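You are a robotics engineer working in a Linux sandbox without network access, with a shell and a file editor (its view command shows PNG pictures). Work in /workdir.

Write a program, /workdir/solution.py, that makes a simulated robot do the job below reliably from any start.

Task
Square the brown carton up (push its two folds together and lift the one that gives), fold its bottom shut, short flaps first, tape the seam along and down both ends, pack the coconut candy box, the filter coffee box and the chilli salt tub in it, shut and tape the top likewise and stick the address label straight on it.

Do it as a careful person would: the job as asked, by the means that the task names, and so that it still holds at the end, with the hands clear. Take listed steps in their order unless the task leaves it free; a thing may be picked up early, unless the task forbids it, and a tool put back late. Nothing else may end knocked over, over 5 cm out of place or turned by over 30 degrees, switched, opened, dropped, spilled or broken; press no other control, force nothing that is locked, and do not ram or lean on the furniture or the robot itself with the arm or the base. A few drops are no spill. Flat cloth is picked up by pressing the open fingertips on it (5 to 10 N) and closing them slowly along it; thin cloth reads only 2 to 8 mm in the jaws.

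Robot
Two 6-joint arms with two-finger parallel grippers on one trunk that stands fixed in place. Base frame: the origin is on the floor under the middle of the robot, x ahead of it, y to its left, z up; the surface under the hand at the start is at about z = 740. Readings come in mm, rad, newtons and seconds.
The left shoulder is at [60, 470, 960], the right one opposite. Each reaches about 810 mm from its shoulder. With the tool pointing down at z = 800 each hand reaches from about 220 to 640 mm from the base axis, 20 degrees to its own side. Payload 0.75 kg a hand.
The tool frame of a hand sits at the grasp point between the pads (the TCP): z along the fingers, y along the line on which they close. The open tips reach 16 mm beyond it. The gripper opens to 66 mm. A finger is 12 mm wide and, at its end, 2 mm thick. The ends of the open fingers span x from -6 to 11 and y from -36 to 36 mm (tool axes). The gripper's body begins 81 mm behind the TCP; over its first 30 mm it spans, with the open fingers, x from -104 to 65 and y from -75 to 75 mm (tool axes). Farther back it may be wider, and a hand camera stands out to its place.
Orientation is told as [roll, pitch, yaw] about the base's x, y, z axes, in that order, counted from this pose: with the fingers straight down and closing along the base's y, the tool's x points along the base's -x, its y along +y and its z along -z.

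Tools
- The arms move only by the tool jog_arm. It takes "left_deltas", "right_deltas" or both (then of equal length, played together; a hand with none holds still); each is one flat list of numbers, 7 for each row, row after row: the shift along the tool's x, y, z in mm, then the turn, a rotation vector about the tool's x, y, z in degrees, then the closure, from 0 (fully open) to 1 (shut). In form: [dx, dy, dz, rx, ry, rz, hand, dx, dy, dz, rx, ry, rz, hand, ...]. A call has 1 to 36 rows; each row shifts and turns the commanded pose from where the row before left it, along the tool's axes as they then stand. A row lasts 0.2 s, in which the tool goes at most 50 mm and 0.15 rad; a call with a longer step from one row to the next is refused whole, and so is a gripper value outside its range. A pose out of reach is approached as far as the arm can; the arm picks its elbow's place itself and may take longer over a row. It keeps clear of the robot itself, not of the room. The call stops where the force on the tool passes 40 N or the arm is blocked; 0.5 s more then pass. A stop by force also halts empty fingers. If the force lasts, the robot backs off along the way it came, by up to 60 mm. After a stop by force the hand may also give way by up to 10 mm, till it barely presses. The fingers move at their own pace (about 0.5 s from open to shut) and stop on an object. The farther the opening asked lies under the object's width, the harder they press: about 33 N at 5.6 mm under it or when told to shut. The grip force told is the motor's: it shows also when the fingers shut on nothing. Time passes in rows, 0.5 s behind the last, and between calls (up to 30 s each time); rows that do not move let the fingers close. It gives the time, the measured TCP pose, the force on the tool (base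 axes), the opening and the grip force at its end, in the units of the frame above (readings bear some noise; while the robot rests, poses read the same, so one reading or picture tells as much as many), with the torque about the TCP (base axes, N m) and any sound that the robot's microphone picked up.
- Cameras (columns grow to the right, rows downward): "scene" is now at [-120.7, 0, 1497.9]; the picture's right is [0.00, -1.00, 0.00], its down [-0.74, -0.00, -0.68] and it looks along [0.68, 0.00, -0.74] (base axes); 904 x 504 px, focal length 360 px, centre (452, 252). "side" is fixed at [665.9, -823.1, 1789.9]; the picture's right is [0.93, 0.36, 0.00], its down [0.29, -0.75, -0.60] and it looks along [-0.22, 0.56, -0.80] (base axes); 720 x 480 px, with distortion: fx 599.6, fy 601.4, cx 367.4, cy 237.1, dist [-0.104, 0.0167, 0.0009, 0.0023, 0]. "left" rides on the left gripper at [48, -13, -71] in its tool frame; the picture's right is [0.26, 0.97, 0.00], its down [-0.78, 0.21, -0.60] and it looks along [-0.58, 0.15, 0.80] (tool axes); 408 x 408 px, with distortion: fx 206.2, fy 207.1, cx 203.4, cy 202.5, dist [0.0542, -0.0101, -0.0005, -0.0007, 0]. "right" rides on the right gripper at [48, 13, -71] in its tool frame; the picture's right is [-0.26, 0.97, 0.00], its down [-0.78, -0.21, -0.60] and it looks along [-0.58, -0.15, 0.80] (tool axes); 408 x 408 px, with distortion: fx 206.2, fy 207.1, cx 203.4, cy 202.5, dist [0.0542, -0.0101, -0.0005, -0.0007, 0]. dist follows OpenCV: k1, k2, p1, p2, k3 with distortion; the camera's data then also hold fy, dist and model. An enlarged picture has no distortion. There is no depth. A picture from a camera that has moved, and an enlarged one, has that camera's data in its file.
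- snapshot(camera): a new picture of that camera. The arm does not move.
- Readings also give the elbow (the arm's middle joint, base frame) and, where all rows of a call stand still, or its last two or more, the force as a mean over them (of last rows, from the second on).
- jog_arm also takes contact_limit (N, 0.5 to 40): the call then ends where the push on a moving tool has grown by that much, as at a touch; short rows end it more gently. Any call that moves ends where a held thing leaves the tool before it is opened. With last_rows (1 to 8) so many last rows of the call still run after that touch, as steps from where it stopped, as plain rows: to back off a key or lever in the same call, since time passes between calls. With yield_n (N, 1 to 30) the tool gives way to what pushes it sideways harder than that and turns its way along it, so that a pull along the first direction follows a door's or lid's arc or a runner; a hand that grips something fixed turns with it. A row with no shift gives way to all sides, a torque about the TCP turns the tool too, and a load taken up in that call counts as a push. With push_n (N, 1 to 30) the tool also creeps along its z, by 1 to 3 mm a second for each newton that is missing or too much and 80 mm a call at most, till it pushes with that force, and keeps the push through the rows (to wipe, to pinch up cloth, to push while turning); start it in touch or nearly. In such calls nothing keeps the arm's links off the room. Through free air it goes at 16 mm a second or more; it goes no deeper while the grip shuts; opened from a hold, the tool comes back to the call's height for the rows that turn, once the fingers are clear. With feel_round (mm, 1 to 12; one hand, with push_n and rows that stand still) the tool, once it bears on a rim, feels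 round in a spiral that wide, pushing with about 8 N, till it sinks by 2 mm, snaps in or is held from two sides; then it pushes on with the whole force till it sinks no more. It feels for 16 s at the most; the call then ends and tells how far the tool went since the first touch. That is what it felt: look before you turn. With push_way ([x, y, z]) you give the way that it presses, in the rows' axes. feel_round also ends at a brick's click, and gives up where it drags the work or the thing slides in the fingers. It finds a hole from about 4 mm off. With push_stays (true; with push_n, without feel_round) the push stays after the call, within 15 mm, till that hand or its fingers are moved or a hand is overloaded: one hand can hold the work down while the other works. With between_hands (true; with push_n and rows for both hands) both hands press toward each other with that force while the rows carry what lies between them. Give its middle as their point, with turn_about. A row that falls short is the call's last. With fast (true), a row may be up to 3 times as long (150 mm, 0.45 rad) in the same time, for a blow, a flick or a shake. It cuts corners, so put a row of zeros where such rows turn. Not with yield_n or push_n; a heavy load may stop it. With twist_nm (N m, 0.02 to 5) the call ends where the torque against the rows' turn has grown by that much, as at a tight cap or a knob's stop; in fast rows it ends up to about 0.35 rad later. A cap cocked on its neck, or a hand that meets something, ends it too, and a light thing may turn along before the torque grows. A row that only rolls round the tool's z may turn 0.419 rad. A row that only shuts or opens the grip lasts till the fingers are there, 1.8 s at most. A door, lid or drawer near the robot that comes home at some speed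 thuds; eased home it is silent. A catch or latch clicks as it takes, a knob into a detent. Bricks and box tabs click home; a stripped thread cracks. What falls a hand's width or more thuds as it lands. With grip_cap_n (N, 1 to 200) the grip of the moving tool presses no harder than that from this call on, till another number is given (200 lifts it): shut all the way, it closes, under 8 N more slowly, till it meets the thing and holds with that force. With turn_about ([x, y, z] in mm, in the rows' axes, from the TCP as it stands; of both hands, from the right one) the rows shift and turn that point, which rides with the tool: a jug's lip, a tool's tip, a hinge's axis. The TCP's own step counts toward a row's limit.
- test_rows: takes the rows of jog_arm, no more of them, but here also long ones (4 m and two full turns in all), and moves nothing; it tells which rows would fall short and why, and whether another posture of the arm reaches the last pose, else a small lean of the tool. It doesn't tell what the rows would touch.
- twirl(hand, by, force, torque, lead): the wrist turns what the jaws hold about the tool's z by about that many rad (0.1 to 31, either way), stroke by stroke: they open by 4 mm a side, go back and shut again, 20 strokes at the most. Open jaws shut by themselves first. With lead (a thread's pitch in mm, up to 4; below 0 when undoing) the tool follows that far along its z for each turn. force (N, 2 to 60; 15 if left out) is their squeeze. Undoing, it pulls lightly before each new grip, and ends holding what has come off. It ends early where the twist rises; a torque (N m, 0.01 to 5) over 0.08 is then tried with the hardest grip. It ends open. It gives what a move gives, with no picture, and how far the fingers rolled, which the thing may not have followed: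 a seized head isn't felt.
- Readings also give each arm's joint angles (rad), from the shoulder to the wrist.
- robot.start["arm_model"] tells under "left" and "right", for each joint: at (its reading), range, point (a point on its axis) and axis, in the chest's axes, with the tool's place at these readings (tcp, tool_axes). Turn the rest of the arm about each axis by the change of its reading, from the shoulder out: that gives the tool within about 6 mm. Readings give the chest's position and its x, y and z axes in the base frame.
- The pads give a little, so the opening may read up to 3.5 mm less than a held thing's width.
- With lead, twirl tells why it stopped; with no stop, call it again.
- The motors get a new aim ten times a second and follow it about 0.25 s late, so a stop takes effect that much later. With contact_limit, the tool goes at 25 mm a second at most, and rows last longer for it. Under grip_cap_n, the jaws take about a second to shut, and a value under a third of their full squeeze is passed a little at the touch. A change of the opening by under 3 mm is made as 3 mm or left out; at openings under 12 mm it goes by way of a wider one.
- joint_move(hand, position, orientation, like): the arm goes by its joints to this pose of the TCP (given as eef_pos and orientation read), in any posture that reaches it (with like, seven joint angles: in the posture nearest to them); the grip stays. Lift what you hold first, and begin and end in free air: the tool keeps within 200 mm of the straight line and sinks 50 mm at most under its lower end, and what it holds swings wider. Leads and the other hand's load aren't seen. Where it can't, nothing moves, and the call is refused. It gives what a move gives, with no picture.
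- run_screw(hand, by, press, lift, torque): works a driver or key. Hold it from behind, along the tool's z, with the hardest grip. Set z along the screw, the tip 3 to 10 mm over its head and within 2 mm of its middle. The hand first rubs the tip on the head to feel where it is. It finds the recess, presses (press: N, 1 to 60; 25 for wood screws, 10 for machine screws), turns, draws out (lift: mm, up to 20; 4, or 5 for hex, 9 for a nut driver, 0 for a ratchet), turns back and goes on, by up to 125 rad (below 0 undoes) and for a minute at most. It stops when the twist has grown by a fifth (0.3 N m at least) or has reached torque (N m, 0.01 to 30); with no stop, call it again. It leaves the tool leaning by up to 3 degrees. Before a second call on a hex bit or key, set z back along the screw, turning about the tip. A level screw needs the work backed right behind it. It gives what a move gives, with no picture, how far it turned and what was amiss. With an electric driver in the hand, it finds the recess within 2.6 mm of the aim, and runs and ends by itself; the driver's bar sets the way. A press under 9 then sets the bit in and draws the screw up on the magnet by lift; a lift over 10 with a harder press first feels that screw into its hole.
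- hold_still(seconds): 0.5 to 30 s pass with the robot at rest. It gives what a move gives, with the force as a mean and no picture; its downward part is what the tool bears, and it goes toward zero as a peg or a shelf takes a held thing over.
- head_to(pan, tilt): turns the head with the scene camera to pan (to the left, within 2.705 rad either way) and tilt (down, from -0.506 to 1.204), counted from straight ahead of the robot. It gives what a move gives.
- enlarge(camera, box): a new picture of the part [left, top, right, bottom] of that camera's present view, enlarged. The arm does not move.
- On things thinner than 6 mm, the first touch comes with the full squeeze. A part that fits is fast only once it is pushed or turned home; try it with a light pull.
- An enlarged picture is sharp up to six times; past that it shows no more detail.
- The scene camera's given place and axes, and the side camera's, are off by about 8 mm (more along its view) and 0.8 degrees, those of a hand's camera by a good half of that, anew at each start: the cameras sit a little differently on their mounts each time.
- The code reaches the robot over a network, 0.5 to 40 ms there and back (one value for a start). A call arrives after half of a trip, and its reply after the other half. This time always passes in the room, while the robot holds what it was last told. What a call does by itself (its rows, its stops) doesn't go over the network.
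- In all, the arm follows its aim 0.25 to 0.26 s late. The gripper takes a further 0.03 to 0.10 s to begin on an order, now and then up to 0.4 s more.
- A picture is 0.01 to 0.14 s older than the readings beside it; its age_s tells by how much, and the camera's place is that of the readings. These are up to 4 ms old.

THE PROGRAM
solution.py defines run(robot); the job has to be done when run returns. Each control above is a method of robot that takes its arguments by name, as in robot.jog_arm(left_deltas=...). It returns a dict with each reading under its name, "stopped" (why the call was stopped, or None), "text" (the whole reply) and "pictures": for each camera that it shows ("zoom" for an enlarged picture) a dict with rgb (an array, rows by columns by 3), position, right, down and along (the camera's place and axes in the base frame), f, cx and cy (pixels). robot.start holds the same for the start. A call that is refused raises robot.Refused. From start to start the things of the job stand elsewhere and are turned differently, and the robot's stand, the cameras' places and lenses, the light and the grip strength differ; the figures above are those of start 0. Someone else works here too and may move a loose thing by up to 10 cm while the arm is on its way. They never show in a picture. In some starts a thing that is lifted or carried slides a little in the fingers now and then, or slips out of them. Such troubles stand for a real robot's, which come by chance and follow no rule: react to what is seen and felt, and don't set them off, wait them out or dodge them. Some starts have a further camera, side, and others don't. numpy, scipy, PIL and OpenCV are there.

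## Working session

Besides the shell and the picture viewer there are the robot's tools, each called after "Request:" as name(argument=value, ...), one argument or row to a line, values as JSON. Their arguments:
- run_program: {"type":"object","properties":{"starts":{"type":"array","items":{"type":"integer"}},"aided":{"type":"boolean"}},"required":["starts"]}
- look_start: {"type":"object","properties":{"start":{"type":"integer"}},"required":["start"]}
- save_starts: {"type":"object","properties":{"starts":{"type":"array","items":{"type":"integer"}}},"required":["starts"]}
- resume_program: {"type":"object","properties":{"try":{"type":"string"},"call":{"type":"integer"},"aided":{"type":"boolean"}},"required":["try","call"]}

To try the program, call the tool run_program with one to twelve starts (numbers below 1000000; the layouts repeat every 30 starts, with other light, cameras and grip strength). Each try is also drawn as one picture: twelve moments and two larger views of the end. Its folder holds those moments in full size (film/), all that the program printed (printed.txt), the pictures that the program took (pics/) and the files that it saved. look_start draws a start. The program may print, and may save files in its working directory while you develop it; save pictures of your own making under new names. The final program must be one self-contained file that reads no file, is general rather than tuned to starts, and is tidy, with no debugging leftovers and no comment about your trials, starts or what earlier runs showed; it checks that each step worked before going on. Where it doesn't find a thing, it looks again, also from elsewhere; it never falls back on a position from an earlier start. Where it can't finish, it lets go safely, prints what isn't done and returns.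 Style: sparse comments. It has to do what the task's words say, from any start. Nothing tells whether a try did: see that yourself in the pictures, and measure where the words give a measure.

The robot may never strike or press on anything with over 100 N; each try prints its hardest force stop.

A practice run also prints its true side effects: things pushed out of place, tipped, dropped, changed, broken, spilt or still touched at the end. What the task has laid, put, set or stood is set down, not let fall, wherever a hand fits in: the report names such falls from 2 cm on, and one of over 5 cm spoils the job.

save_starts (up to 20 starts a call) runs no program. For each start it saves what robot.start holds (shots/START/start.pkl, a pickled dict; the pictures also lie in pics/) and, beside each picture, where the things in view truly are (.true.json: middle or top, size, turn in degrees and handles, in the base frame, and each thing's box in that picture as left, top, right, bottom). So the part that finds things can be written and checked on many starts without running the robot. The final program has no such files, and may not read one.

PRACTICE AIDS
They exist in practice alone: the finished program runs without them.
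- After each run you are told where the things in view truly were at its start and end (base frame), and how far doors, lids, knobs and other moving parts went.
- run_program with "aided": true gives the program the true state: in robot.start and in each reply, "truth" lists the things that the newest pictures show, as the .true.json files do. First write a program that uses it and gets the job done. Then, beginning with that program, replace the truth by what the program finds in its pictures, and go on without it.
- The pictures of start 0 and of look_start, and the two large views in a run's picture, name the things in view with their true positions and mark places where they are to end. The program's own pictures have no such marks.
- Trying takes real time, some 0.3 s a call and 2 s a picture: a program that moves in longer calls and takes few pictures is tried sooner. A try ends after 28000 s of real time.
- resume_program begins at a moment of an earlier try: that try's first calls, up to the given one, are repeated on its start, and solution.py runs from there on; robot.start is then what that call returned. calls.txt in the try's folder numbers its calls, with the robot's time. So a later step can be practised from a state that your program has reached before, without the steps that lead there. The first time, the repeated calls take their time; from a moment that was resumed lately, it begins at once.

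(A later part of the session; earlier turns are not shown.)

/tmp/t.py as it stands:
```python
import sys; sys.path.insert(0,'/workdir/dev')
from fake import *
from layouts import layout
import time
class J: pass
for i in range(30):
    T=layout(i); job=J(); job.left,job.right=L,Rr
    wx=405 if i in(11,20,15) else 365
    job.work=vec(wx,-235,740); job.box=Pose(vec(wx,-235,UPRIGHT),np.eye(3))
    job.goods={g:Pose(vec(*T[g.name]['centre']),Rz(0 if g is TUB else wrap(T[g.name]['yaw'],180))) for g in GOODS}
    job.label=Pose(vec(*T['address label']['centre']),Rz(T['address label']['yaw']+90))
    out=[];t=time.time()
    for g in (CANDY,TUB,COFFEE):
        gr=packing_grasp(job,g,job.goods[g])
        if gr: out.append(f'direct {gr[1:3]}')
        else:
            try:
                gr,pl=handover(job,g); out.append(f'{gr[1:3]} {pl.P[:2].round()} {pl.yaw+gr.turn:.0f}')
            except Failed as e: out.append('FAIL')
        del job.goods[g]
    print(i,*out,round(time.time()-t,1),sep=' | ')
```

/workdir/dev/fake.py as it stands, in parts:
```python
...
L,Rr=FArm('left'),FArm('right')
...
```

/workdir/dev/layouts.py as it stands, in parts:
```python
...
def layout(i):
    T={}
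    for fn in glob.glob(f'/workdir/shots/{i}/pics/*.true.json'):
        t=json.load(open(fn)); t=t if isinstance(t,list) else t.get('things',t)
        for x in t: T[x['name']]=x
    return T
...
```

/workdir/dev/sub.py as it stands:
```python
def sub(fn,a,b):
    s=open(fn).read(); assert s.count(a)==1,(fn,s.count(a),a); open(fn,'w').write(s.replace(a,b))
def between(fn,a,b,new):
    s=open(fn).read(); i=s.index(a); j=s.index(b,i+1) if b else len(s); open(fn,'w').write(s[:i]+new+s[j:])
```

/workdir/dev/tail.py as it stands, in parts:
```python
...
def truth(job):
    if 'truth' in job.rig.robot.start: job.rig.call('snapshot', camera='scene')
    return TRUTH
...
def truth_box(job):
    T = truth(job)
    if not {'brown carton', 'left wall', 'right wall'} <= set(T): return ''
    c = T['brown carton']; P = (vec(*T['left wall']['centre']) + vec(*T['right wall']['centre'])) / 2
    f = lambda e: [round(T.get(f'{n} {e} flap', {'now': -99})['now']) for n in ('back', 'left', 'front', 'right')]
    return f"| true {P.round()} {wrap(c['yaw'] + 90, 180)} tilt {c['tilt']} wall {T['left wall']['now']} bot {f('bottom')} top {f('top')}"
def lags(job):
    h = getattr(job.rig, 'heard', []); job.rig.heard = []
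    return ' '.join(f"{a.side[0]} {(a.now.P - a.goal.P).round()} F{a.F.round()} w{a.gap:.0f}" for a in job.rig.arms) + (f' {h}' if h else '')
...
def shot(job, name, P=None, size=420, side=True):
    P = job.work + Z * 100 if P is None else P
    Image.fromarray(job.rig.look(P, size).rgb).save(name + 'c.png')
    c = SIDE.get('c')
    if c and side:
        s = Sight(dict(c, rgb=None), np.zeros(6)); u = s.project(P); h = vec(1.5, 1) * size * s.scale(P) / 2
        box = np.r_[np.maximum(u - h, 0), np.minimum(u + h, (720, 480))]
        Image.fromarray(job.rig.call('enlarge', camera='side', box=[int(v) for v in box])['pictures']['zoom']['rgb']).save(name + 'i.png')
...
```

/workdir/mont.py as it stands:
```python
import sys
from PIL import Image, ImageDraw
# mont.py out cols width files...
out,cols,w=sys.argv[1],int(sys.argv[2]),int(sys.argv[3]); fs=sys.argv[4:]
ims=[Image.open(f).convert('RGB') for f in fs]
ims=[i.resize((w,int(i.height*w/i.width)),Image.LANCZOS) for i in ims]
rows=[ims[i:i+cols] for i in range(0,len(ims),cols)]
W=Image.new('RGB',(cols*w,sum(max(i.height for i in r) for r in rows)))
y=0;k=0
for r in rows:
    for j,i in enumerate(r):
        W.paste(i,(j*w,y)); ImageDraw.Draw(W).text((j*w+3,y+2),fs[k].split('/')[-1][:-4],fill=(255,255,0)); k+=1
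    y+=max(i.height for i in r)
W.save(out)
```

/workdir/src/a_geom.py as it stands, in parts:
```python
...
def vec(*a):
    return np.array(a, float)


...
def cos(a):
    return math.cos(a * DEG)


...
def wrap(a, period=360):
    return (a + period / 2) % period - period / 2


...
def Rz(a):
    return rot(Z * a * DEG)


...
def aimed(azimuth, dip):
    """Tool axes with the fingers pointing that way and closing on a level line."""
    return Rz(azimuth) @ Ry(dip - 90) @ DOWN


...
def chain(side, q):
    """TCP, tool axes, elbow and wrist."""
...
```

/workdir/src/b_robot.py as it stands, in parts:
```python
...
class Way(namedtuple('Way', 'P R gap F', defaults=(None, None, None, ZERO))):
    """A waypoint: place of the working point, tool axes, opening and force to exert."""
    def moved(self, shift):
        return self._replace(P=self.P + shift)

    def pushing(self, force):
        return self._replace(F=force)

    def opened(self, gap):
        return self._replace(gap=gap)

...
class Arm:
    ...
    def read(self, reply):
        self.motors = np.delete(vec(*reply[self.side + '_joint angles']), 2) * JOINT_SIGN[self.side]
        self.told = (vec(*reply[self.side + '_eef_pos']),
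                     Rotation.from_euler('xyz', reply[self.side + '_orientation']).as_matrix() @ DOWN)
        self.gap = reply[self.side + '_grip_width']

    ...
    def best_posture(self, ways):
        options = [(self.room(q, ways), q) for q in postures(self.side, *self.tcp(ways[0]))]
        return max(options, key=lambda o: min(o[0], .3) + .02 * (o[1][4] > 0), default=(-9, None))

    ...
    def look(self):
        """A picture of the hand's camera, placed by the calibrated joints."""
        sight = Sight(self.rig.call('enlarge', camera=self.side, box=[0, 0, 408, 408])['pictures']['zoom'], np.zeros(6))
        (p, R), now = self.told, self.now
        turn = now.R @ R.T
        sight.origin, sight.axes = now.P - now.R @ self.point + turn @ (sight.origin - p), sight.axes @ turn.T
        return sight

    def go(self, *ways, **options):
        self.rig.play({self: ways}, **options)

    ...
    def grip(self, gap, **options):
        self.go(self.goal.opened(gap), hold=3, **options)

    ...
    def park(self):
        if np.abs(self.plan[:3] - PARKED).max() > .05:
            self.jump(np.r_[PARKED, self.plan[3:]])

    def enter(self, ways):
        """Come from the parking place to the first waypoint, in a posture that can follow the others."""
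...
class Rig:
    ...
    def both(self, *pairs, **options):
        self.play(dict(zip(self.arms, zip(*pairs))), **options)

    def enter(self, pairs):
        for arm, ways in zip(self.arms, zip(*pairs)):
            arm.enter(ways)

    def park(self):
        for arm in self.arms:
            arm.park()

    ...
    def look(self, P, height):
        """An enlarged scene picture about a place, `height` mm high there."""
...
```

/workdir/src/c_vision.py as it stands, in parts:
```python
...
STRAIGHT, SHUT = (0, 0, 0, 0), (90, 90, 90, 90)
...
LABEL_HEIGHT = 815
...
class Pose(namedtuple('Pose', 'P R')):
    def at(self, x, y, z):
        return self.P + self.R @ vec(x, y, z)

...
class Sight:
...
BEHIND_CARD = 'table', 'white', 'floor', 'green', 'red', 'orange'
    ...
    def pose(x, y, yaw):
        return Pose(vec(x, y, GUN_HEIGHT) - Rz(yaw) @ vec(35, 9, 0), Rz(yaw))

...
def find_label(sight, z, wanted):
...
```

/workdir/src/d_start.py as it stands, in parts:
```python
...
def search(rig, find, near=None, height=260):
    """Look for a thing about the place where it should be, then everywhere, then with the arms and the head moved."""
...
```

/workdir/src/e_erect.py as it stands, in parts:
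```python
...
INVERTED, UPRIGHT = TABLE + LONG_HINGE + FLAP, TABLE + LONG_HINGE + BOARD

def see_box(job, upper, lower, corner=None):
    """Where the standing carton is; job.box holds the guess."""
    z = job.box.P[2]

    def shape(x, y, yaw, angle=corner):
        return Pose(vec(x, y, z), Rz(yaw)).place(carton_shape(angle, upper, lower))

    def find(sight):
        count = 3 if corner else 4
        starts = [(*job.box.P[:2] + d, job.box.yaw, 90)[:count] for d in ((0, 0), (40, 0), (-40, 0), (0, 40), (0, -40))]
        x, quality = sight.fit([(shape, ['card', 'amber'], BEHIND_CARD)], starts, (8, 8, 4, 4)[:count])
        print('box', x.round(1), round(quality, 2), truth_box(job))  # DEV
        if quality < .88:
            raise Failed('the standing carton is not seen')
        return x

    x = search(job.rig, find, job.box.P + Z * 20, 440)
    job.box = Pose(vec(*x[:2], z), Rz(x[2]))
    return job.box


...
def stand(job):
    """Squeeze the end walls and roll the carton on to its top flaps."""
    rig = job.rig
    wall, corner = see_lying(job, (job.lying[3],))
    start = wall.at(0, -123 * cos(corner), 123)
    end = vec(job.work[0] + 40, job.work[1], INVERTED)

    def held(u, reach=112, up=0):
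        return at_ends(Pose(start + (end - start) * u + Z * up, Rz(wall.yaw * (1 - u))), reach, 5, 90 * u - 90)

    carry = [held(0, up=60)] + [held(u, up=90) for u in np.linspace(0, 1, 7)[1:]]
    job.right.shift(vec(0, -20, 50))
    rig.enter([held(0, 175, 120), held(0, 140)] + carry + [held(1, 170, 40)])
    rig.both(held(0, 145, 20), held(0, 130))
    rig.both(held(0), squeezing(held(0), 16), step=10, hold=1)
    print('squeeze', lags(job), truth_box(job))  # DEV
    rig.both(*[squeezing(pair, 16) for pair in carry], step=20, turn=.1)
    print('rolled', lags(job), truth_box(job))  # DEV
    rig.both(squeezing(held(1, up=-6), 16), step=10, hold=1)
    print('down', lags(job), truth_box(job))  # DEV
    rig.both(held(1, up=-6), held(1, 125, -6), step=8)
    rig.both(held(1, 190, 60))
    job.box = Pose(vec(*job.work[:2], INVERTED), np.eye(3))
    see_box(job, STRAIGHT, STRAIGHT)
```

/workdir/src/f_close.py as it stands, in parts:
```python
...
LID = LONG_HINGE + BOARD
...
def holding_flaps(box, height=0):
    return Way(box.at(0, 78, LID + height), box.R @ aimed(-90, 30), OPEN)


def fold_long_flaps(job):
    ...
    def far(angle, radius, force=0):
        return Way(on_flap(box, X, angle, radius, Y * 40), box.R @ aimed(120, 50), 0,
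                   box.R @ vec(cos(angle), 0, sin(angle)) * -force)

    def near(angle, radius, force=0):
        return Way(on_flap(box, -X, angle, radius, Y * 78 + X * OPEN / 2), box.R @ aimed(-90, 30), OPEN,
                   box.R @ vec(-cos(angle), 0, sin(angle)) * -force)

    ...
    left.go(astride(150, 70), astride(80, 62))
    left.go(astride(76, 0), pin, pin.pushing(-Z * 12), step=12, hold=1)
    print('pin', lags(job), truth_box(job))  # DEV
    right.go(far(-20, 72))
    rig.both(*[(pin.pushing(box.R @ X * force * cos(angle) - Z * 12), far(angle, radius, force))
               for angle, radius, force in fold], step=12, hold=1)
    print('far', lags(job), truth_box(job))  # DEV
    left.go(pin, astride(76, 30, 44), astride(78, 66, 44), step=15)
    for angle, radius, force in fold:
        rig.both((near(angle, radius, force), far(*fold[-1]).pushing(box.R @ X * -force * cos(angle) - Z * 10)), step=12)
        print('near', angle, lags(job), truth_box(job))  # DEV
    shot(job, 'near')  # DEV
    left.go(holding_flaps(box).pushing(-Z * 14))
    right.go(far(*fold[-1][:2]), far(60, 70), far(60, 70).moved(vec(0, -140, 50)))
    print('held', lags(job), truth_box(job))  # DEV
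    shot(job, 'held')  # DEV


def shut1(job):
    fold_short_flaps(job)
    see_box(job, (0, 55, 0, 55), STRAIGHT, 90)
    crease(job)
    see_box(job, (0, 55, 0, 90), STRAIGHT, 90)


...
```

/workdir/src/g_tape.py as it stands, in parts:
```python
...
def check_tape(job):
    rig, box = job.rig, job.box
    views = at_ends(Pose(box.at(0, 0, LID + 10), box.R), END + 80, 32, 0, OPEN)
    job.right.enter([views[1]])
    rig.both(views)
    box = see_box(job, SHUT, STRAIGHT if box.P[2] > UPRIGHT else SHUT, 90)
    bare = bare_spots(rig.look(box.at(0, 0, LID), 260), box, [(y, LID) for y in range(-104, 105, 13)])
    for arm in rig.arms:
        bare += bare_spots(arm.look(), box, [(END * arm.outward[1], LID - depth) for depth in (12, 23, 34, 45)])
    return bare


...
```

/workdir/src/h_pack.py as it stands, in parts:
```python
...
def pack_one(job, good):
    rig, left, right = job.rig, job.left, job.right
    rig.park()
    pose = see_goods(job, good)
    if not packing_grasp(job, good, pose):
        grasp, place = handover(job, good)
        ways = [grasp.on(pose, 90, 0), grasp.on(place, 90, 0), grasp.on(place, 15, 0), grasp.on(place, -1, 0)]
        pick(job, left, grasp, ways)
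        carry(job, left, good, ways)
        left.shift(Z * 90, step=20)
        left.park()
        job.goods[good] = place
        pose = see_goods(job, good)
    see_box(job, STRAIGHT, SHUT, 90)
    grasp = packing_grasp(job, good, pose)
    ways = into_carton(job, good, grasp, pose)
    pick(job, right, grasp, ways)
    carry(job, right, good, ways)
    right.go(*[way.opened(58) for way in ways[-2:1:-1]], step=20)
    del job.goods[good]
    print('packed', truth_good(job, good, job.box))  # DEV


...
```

View /workdir/runs/066_start16/film.png

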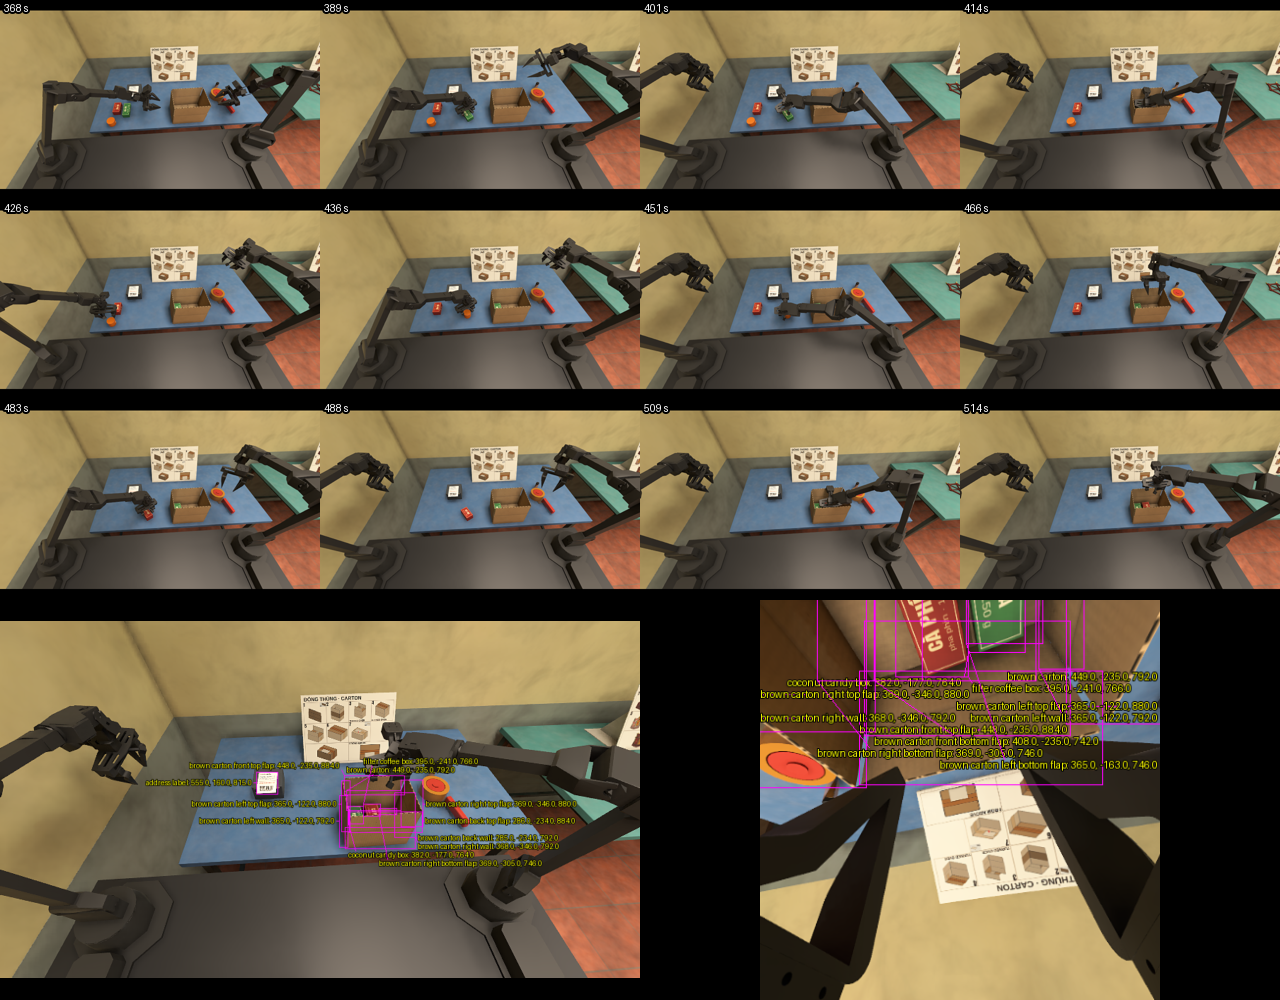

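```bash
cd /workdir; python3 - <<'E'
import sys; sys.path.insert(0,'dev')
from sub import *
f='src/e_erect.py'
sub(f,'''def see_box(job, upper, lower, corner=None):
    """Where the standing carton is; job.box holds the guess."""
    z = job.box.P[2]
''','''def see_box(job, upper, corner=90):
    """Where the standing carton is; job.box holds the guess, `upper` the folds of its upper flaps."""
    z = job.box.P[2]
    lower = STRAIGHT if z == INVERTED else SHUT
''')
sub(f,"['card', 'amber'], BEHIND_CARD)]","['card', 'amber'], BEHIND_CARD[:3])]")
sub(f,"see_box(job, STRAIGHT, STRAIGHT)","see_box(job, STRAIGHT, None)")
f='src/f_close.py'
sub(f,"see_box(job, (0, 55, 0, 55), STRAIGHT, 90)","see_box(job, (0, 55, 0, 55))")
sub(f,"see_box(job, (0, 55, 0, 90), STRAIGHT, 90)","see_box(job, (0, 55, 0, 90))")
f='src/g_tape.py'
sub(f,"see_box(job, SHUT, STRAIGHT if box.P[2] > UPRIGHT else SHUT, 90)","see_box(job, SHUT)")
sub(f,"see_box(job, STRAIGHT, SHUT, 90)","see_box(job, STRAIGHT)")
f='src/h_pack.py'
sub(f,"see_box(job, STRAIGHT, SHUT, 90)","see_box(job, STRAIGHT)")
f='src/f_close.py'
between(f,"    for angle, radius, force in fold:\n        rig.both((near","    left.go(holding_flaps(box).pushing","""    rig.both(*[(near(angle, radius, force), far(*fold[-1]).pushing(box.R @ X * -force * cos(angle) - Z * 10))
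               for angle, radius, force in fold], step=12, hold=1)
    print('near', lags(job), truth_box(job))  # DEV
""")
sub(f,"    shot(job, 'held')  # DEV\n","")
E
cat > src/i_label.py <<'E'


# ---------------------------------------------------------------- the label

LABEL_ASIDE = -39


def pinching(pose, x, z, dip, gap, roll):
    """The fingers above and below the near end of a label at that pose."""
    return Way(pose.at(x, 0, z), pose.R @ aimed(0, dip) @ Rz(roll), gap)


def label_place(box):
    return Pose(box.at(LABEL_ASIDE, 0, LID), box.R @ Rz(-90))


def laying(box, roll):
    """The drooping end touches first and stays where it is while the rest comes down."""
    return [pinching(label_place(box), x, z, dip, 0, roll) for x, z, dip in ((-100, 110, 8), (-36, 55, 8), (-36, 32, 8), (-39, 12, 28))]


def take_label(job):
    rig, left = job.rig, job.left
    rig.park()
    see_box(job, SHUT)
    label = job.label = search(rig, lambda sight: find_label(sight, LABEL_HEIGHT, lambda p: p[1] > -50), job.label.P)

    def ways(roll):
        return [pinching(label, *s, roll) for s in ((-95, 90, 30, 26), (-80, -1, 24, 26), (-42, -1, 24, 26), (-45, 35, 24, 0),
                                                    (-60, 110, 15, 0))] + laying(job.box, roll)

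    job.roll = max((90, -90), key=lambda roll: left.best_posture(ways(roll))[0])
    path = ways(job.roll)
    left.enter(path)
    left.go(path[1], step=20)
    shot(job, 'a', label.P, 250); Image.fromarray(left.look().rgb).save('ah.png')  # DEV
    left.go(path[2], step=10)
    left.grip(0, grip_cap_n=200)
    print('pinch', lags(job), truth_label(job, label))  # DEV
    left.go(path[3], step=10)
    left.go(*path[4:7], step=20, hold=3)
    print('over', lags(job), truth_label(job, label_place(job.box)))  # DEV
    shot(job, 'b', job.box.at(0, 0, 70), 280); Image.fromarray(left.look().rgb).save('bh.png')  # DEV


def stick_label(job):
    rig, left, right = job.rig, job.left, job.right
    place, path = label_place(job.box), laying(job.box, job.roll)

    def pressing(x, z=0, force=0, gap=36):
        return Way(place.at(x, 0, z), place.R @ aimed(180, 65), gap, -Z * force)

    def dab(x):
        right.go(pressing(x, 20), pressing(x), pressing(x, 0, 12), step=12, hold=3)
        print('dab', lags(job), truth_label(job, place))  # DEV
        right.go(pressing(x), pressing(x, 20), step=12)

    right.enter([pressing(110, 90), pressing(38, 25), pressing(-45)])
    for way in path[2:]:
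        left.go(way, step=8, turn=.06)
        print('laid', lags(job), truth_label(job, place))  # DEV
    shot(job, 'c', job.box.at(0, 0, 70), 280)  # DEV
    dab(38)
    dab(4)
    left.go(path[-1].moved(Z * 3).opened(12), hold=3)
    left.go(pinching(place, -80, 24, 28, 12, job.roll), pinching(place, -170, 80, 28, 12, job.roll), step=12)
    print('left', truth_label(job, place))  # DEV
    shot(job, 'd', job.box.at(0, 0, 70), 280)  # DEV
    dab(-38)
    for gap in (16, 56):
        right.go(pressing(-50, 15, 0, gap), pressing(-50, 0, 0, gap), pressing(-50, 0, 8, gap), pressing(50, 0, 8, gap),
                 pressing(50, 0, 0, gap), pressing(50, 20, 0, gap), step=12)
        print('wiped', lags(job), truth_label(job, place), truth_box(job))  # DEV
    right.go(pressing(110, 90))
    rig.park()
    shot(job, 'e', job.box.at(0, 0, 70), 280)  # DEV
E
cat >> dev/tail.py <<'E'
def truth_label(job, pose):
    g = truth(job).get('address label')
    return g and f"| label {(pose.R.T @ (vec(*g['centre']) - pose.P)).round()} yaw {wrap(g['yaw'] + 90 - pose.yaw, 180):.0f} tilt {g.get('tilt')}"
E
S=$(cat stages.txt); S="$S, pack1, pack2, pack3, shut1, shut2, take_gun, tack, run_tape, put_gun_back, check_tape, take_label, stick_label"; ./mk2.sh "$S"; echo "$S" > stages2.txt
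cat > /tmp/t3.py <<'E'
exec(open('/tmp/t.py').read().split('for i in range(30)')[0])
for i in range(30):
    T=layout(i)
    wx=405 if i in(11,20,15) else 365
    box=Pose(vec(wx,-235,UPRIGHT),np.eye(3))
    label=Pose(vec(*T['address label']['centre']),Rz(T['address label']['yaw']+90))
    def ways(roll):
        return [pinching(label, *s, roll) for s in ((-95, 90, 30, 26), (-80, -1, 24, 26), (-42, -1, 24, 26), (-45, 35, 24, 0),(-60, 110, 15, 0))] + laying(box, roll)
    print(i,[round(float(L.best_posture(ways(r))[0]),2) for r in (90,-90)], chain('left',L.best_posture(ways(90)[1:2])[1])[3].round(),end='; ')
E
python3 /tmp/t3.py
```

```text
0 [0.26, -0.05] [219 258 902]; 1 [0.26, -0.05] [228 157 902]; 2 [0.26, -0.05] [306 198 902]; 3 [0.26, -0.05] [281 294 902]; 4 [0.26, -0.05] [331 109 902]; 5 [0.26, -0.05] [266 82 902]; 6 [0.26, -0.05] [311 189 902]; 7 [0.26, -0.05] [218 173 902]; 8 [0.26, -0.05] [278 207 902]; 9 [0.26, -0.05] [262 56 902]; 10 [0.26, -0.05] [278 207 902]; 11 [0.19, -0.2] [386 111 902]; 12 [0.26, -0.05] [228 157 902]; 13 [0.26, -0.05] [198 130 902]; 14 [0.26, -0.05] [228 207 902]; 15 [0.19, -0.2] [345 112 902]; 16 [0.26, -0.05] [278 157 902]; 17 [0.26, -0.05] [300 247 902]; 18 [0.26, -0.05] [278 257 902]; 19 [0.26, -0.05] [288 101 902]; 20 [0.19, -0.2] [368 243 902]; 21 [0.26, -0.05] [278 157 902]; 22 [0.26, -0.05] [278 157 902]; 23 [0.26, -0.05] [278 207 902]; 24 [0.26, -0.05] [327 319 902]; 25 [0.26, -0.05] [183 240 902]; 26 [0.26, -0.05] [278 157 902]; 27 [0.26, -0.05] [180 81 902]; 28 [0.26, -0.05] [265 270 902]; 29 [0.26, -0.05] [262 158 902]; 
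```

Request:
resume_program(
  try="runs/066_start16",
  call=384,
  aided=true,
)

```text
start 16: the program ran to its end; ended at 748 s after 151 calls; force stops 0; side effects: none; picture: runs/067_start16/film.png
truly, at the start (base frame, mm): brown carton middle [450.0, -120.0, 742.0], turned -90.0 degrees; coconut candy box middle [414.0, 209.0, 757.0], turned 0.0 degrees; brown carton inside top [405.0, -120.0, 823.0], turned -90.0 degrees; filter coffee box middle [431.0, 281.0, 760.0], turned 179.0 degrees; chilli salt tub middle [314.0, 302.0, 763.0], turned 32.0 degrees; address label middle [555.0, 160.0, 815.0], turned -90.0 degrees; brown carton left bottom flap middle [363.0, -90.0, 748.0], turned to 0.0 degrees (shut 90.0, open 0.0); brown carton front bottom flap middle [359.0, -120.0, 742.0], turned to 0.0 degrees (shut 90.0, open 0.0); brown carton left wall middle [450.0, -90.0, 748.0], turned to 2.0 degrees (shut 90.0, open 0.0); brown carton back bottom flap middle [359.0, -280.0, 751.0], turned to 0.0 degrees (shut 90.0, open 0.0); brown carton left top flap middle [537.0, -90.0, 748.0], turned to 0.0 degrees (shut 90.0, open 0.0); brown carton back wall middle [450.0, -280.0, 751.0], turned to 178.0 degrees (shut 90.0, open 0.0); brown carton right bottom flap middle [363.0, -310.0, 745.0], turned to -0.0 degrees (shut 90.0, open 0.0); brown carton front top flap middle [541.0, -120.0, 742.0], turned to 0.0 degrees (shut 90.0, open 0.0); label feeder middle [581.0, 160.0, 777.0], turned -90.0 degrees; brown carton right wall middle [450.0, -310.0, 745.0], turned to 2.0 degrees (shut 90.0, open 0.0)
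truly, at the end (base frame, mm): brown carton middle [461.0, -367.0, 792.0], turned -78.0 degrees; coconut candy box middle [384.0, -324.0, 764.0], turned 13.0 degrees; filter coffee box middle [410.0, -384.0, 765.0], turned -169.0 degrees; chilli salt tub middle [335.0, -402.0, 768.0], turned -103.0 degrees; address label middle [344.0, -388.0, 845.0], turned -168.0 degrees; brown carton front top flap middle [421.0, -376.0, 843.0], turned to 90.2 degrees (shut 90.0, open 0.0); brown carton right top flap middle [396.0, -452.0, 839.0], turned to 90.4 degrees (shut 90.0, open 0.0); brown carton back top flap middle [340.0, -390.0, 843.0], turned to 90.2 degrees (shut 90.0, open 0.0); brown carton left top flap middle [365.0, -313.0, 839.0], turned to 90.0 degrees (shut 90.0, open 0.0); brown carton right wall middle [404.0, -492.0, 792.0], turned to 90.9 degrees (shut 90.0, open 0.0); brown carton left wall middle [358.0, -274.0, 792.0], turned to 90.9 degrees (shut 90.0, open 0.0); brown carton back wall middle [301.0, -399.0, 792.0], turned to 89.1 degrees (shut 90.0, open 0.0); brown carton front bottom flap middle [421.0, -376.0, 742.0], turned to 90.0 degrees (shut 90.0, open 0.0); brown carton right bottom flap middle [396.0, -452.0, 745.0], turned to 89.7 degrees (shut 90.0, open 0.0); brown carton left bottom flap middle [365.0, -313.0, 745.0], turned to 89.7 degrees (shut 90.0, open 0.0); red tape gun middle [482.0, -540.0, 769.0], turned 9.0 degrees
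truly, parts that move: brown carton left bottom flap turns from 90 (shut) to 0 (open) degrees: 0 at the start, 0 to 90 on the way, 89.7 at the end; brown carton front bottom flap turns from 90 (shut) to 0 (open) degrees: 0 at the start, 0 to 90.3 on the way, 90 at the end; brown carton left wall turns from 90 (shut) to 0 (open) degrees: 2 at the start, 2 to 91 on the way, 90.9 at the end; brown carton back bottom flap turns from 90 (shut) to 0 (open) degrees: 0 at the start, 0 to 90.2 on the way, 90 at the end; brown carton left top flap turns from 90 (shut) to 0 (open) degrees: 0 at the start, 0 to 105.8 on the way, 90 at the end; brown carton back wall turns from 90 (shut) to 0 (open) degrees: 178 at the start, 89 to 178 on the way, 89.1 at the end; brown carton right bottom flap turns from 90 (shut) to 0 (open) degrees: -0 at the start, -0 to 90 on the way, 89.7 at the end; brown carton front top flap turns from 90 (shut) to 0 (open) degrees: 0 at the start, 0 to 90.3 on the way, 90.2 at the end
 -7] F[1 -1 12] w41 r [-7 2 -1] F[0 -1 16] w0 | true [365 -231 792] 1.0 tilt 90 wall 91.0 bot [90, 90, 90, 90] top [1, 106, 90, 90]
near l [5 1 1] F[3 -3 10] w66 r [-7 2 -1] F[-7 -3 18] w0 | true [366 -231 792] 1.0 tilt 90 wall 91.0 bot [90, 90, 90, 90] top [90, 90, 90, 90]
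held l [5 1 0] F[1 -1 17] w66 r [0 -2 -2] F[4 1 -3] w0 | true [366 -231 792] 1.0 tilt 90 wall 91.0 bot [90, 90, 90, 90] top [90, 90, 90, 90]
MARK shut2 428 t 588
held gun [-24 -0.4 -7.2] 0.94 [-98.6 -36.6 210.6] | true roller in tool [-99.3 -33.5 210.6] turn [0.5 -23.5 0.4]
held gun [9.5 5.2 -7.9] 0.96 [30.1 -37 232.5] | true roller in tool [28.7 -31.9 232.2] turn [0 10.4 -1.7]
MARK take_gun 445 t 608
[0.65, 0.64, 0.64, 0.63, 0.63, 0.62, 0.62]
MARK tack 450 t 620
[-1 -267 8] psi 24 tilt 2 F[0 0 -10] box [-2 7 -2] ['rip, rip', 'snap', 'rip, snap, rip, rip, rip', 'rip, rip, rip', 'snap, rip, rip, snap, rip', 'snap']
MARK run_tape 460 t 661
laid l [2 1 0] F[6 -5 -3] w66 r [2 -3 2] F[2 0 3] w22 [482 -538 770]
back [10.53 -1.305 0] -1.5
MARK put_gun_back 467 t 673
box [367 -224.5 1.5] 0.97 | true [366 -222 792] 2.0 tilt 90 wall 91.0 bot [90, 90, 90, 90] top [90, 90, 90, 90]
[0.01, 0.68, 0.67, 0.67, 0.66, 0.64, 0.64, 0.64, 0.64, 0.63, 0.63, 0.64, 0.63, 0.64, 0.63, 0.61, 0.65]
[0.26, 0.21, 0.17, 0.16]
[0.58, 0.54, 0.45, 0.41]
MARK check_tape 478 t 681
box [367 -224.5 1.5] 0.98 | true [366 -222 792] 2.0 tilt 90 wall 91.0 bot [90, 90, 90, 90] top [90, 90, 90, 90]
pinch l [2 -2 8] F[-11 8 11] w0 r [0 -1 -11] F[2 -1 -3] w66 | label [-3 5 7] yaw 0 tilt 0
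over l [0 0 -1] F[-4 11 4] w0 r [0 -1 -10] F[1 -1 -1] w66 | label [-2 2 38] yaw 0 tilt 24
MARK take_label 500 t 705
laid l [0 0 -2] F[-4 9 6] w0 r [0 -1 -1] F[8 0 0] w36 | label [-2 1 15] yaw 0 tilt 23
laid l [0 0 0] F[0 -1 -6] w0 r [0 -1 -1] F[7 0 0] w36 | label [-2 1 9] yaw 0 tilt 6
dab l [1 0 2] F[1 0 -5] w0 r [-2 0 -2] F[1 -3 17] w36 | label [-2 1 10] yaw 0 tilt 12
dab l [0 -1 2] F[1 -2 -6] w0 r [-1 2 0] F[1 -1 19] w36 | label [-2 1 10] yaw 0 tilt 13
left | label [-7 0 -3] yaw 0 tilt 1
dab l [-1 0 0] F[5 -8 -4] w12 r [-1 0 -2] F[-1 -2 17] w36 | label [-7 0 -3] yaw 0 tilt 0
wiped l [0 1 1] F[4 -8 -3] w12 r [0 0 -1] F[1 0 -5] w16 | label [69 3 -3] yaw 6 tilt 0 | true [370 -292 792] 9.0 tilt 90 wall 91.0 bot [90, 90, 90, 90] top [90, 90, 90, 90]
wiped l [0 1 1] F[3 -5 -2] w12 r [0 -1 -1] F[0 1 -5] w56 | label [163 12 -3] yaw 10 tilt 0 | true [381 -383 792] 12.0 tilt 90 wall 90.9 bot [90, 90, 90, 90] top [90, 90, 90, 90]
MARK stick_label 535 t 748
```

```bash
cd /workdir/runs/067_start16; head -12 printed.txt | cut -c1-220; python3 ../../mont.py /tmp/m.png 3 560 ac.png ah.png bc.png bi.png cc.png ci.png dc.png di.png ec.png
```

```text
shorts l [-1 -1 -2] F[-7 11 4] w60 r [-1 0 -2] F[0 0 4] w60 | true [366 -234 792] 1.0 tilt 90 wall 91.0 bot [90, 90, 90, 90] top [1, 103, 0, 103]
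box [367 -236.5 0.2] 0.91 | true [366 -234 792] 1.0 tilt 90 wall 91.0 bot [90, 90, 90, 90] top [1, 58, 0, 58]
crease l [1 1 1] F[4 -5 -2] w60 r [-2 -4 -3] F[-1 -1 2] w19 | true [366 -231 792] 1.0 tilt 90 wall 91.0 bot [90, 90, 90, 90] top [1, 58, 0, 153]
box [366 -233.5 0] 0.94 | true [366 -231 792] 1.0 tilt 90 wall 91.0 bot [90, 90, 90, 90] top [1, 58, 0, 90]
MARK shut1 411 t 562
pin l [0 -1 -5] F[-2 4 13] w41 r [0 1 -4] F[-10 -3 -3] w0 | true [366 -231 792] 1.0 tilt 90 wall 91.0 bot [90, 90, 90, 90] top [1, 106, 0, 90]
far l [1 -1 -7] F[1 -1 12] w41 r [-7 2 -1] F[0 -1 16] w0 | true [365 -231 792] 1.0 tilt 90 wall 91.0 bot [90, 90, 90, 90] top [1, 106, 90, 90]
near l [5 1 1] F[3 -3 10] w66 r [-7 2 -1] F[-7 -3 18] w0 | true [366 -231 792] 1.0 tilt 90 wall 91.0 bot [90, 90, 90, 90] top [90, 90, 90, 90]
held l [5 1 0] F[1 -1 17] w66 r [0 -2 -2] F[4 1 -3] w0 | true [366 -231 792] 1.0 tilt 90 wall 91.0 bot [90, 90, 90, 90] top [90, 90, 90, 90]
MARK shut2 428 t 588
held gun [-24 -0.4 -7.2] 0.94 [-98.6 -36.6 210.6] | true roller in tool [-99.3 -33.5 210.6] turn [0.5 -23.5 0.4]
held gun [9.5 5.2 -7.9] 0.96 [30.1 -37 232.5] | true roller in tool [28.7 -31.9 232.2] turn [0 10.4 -1.7]
```

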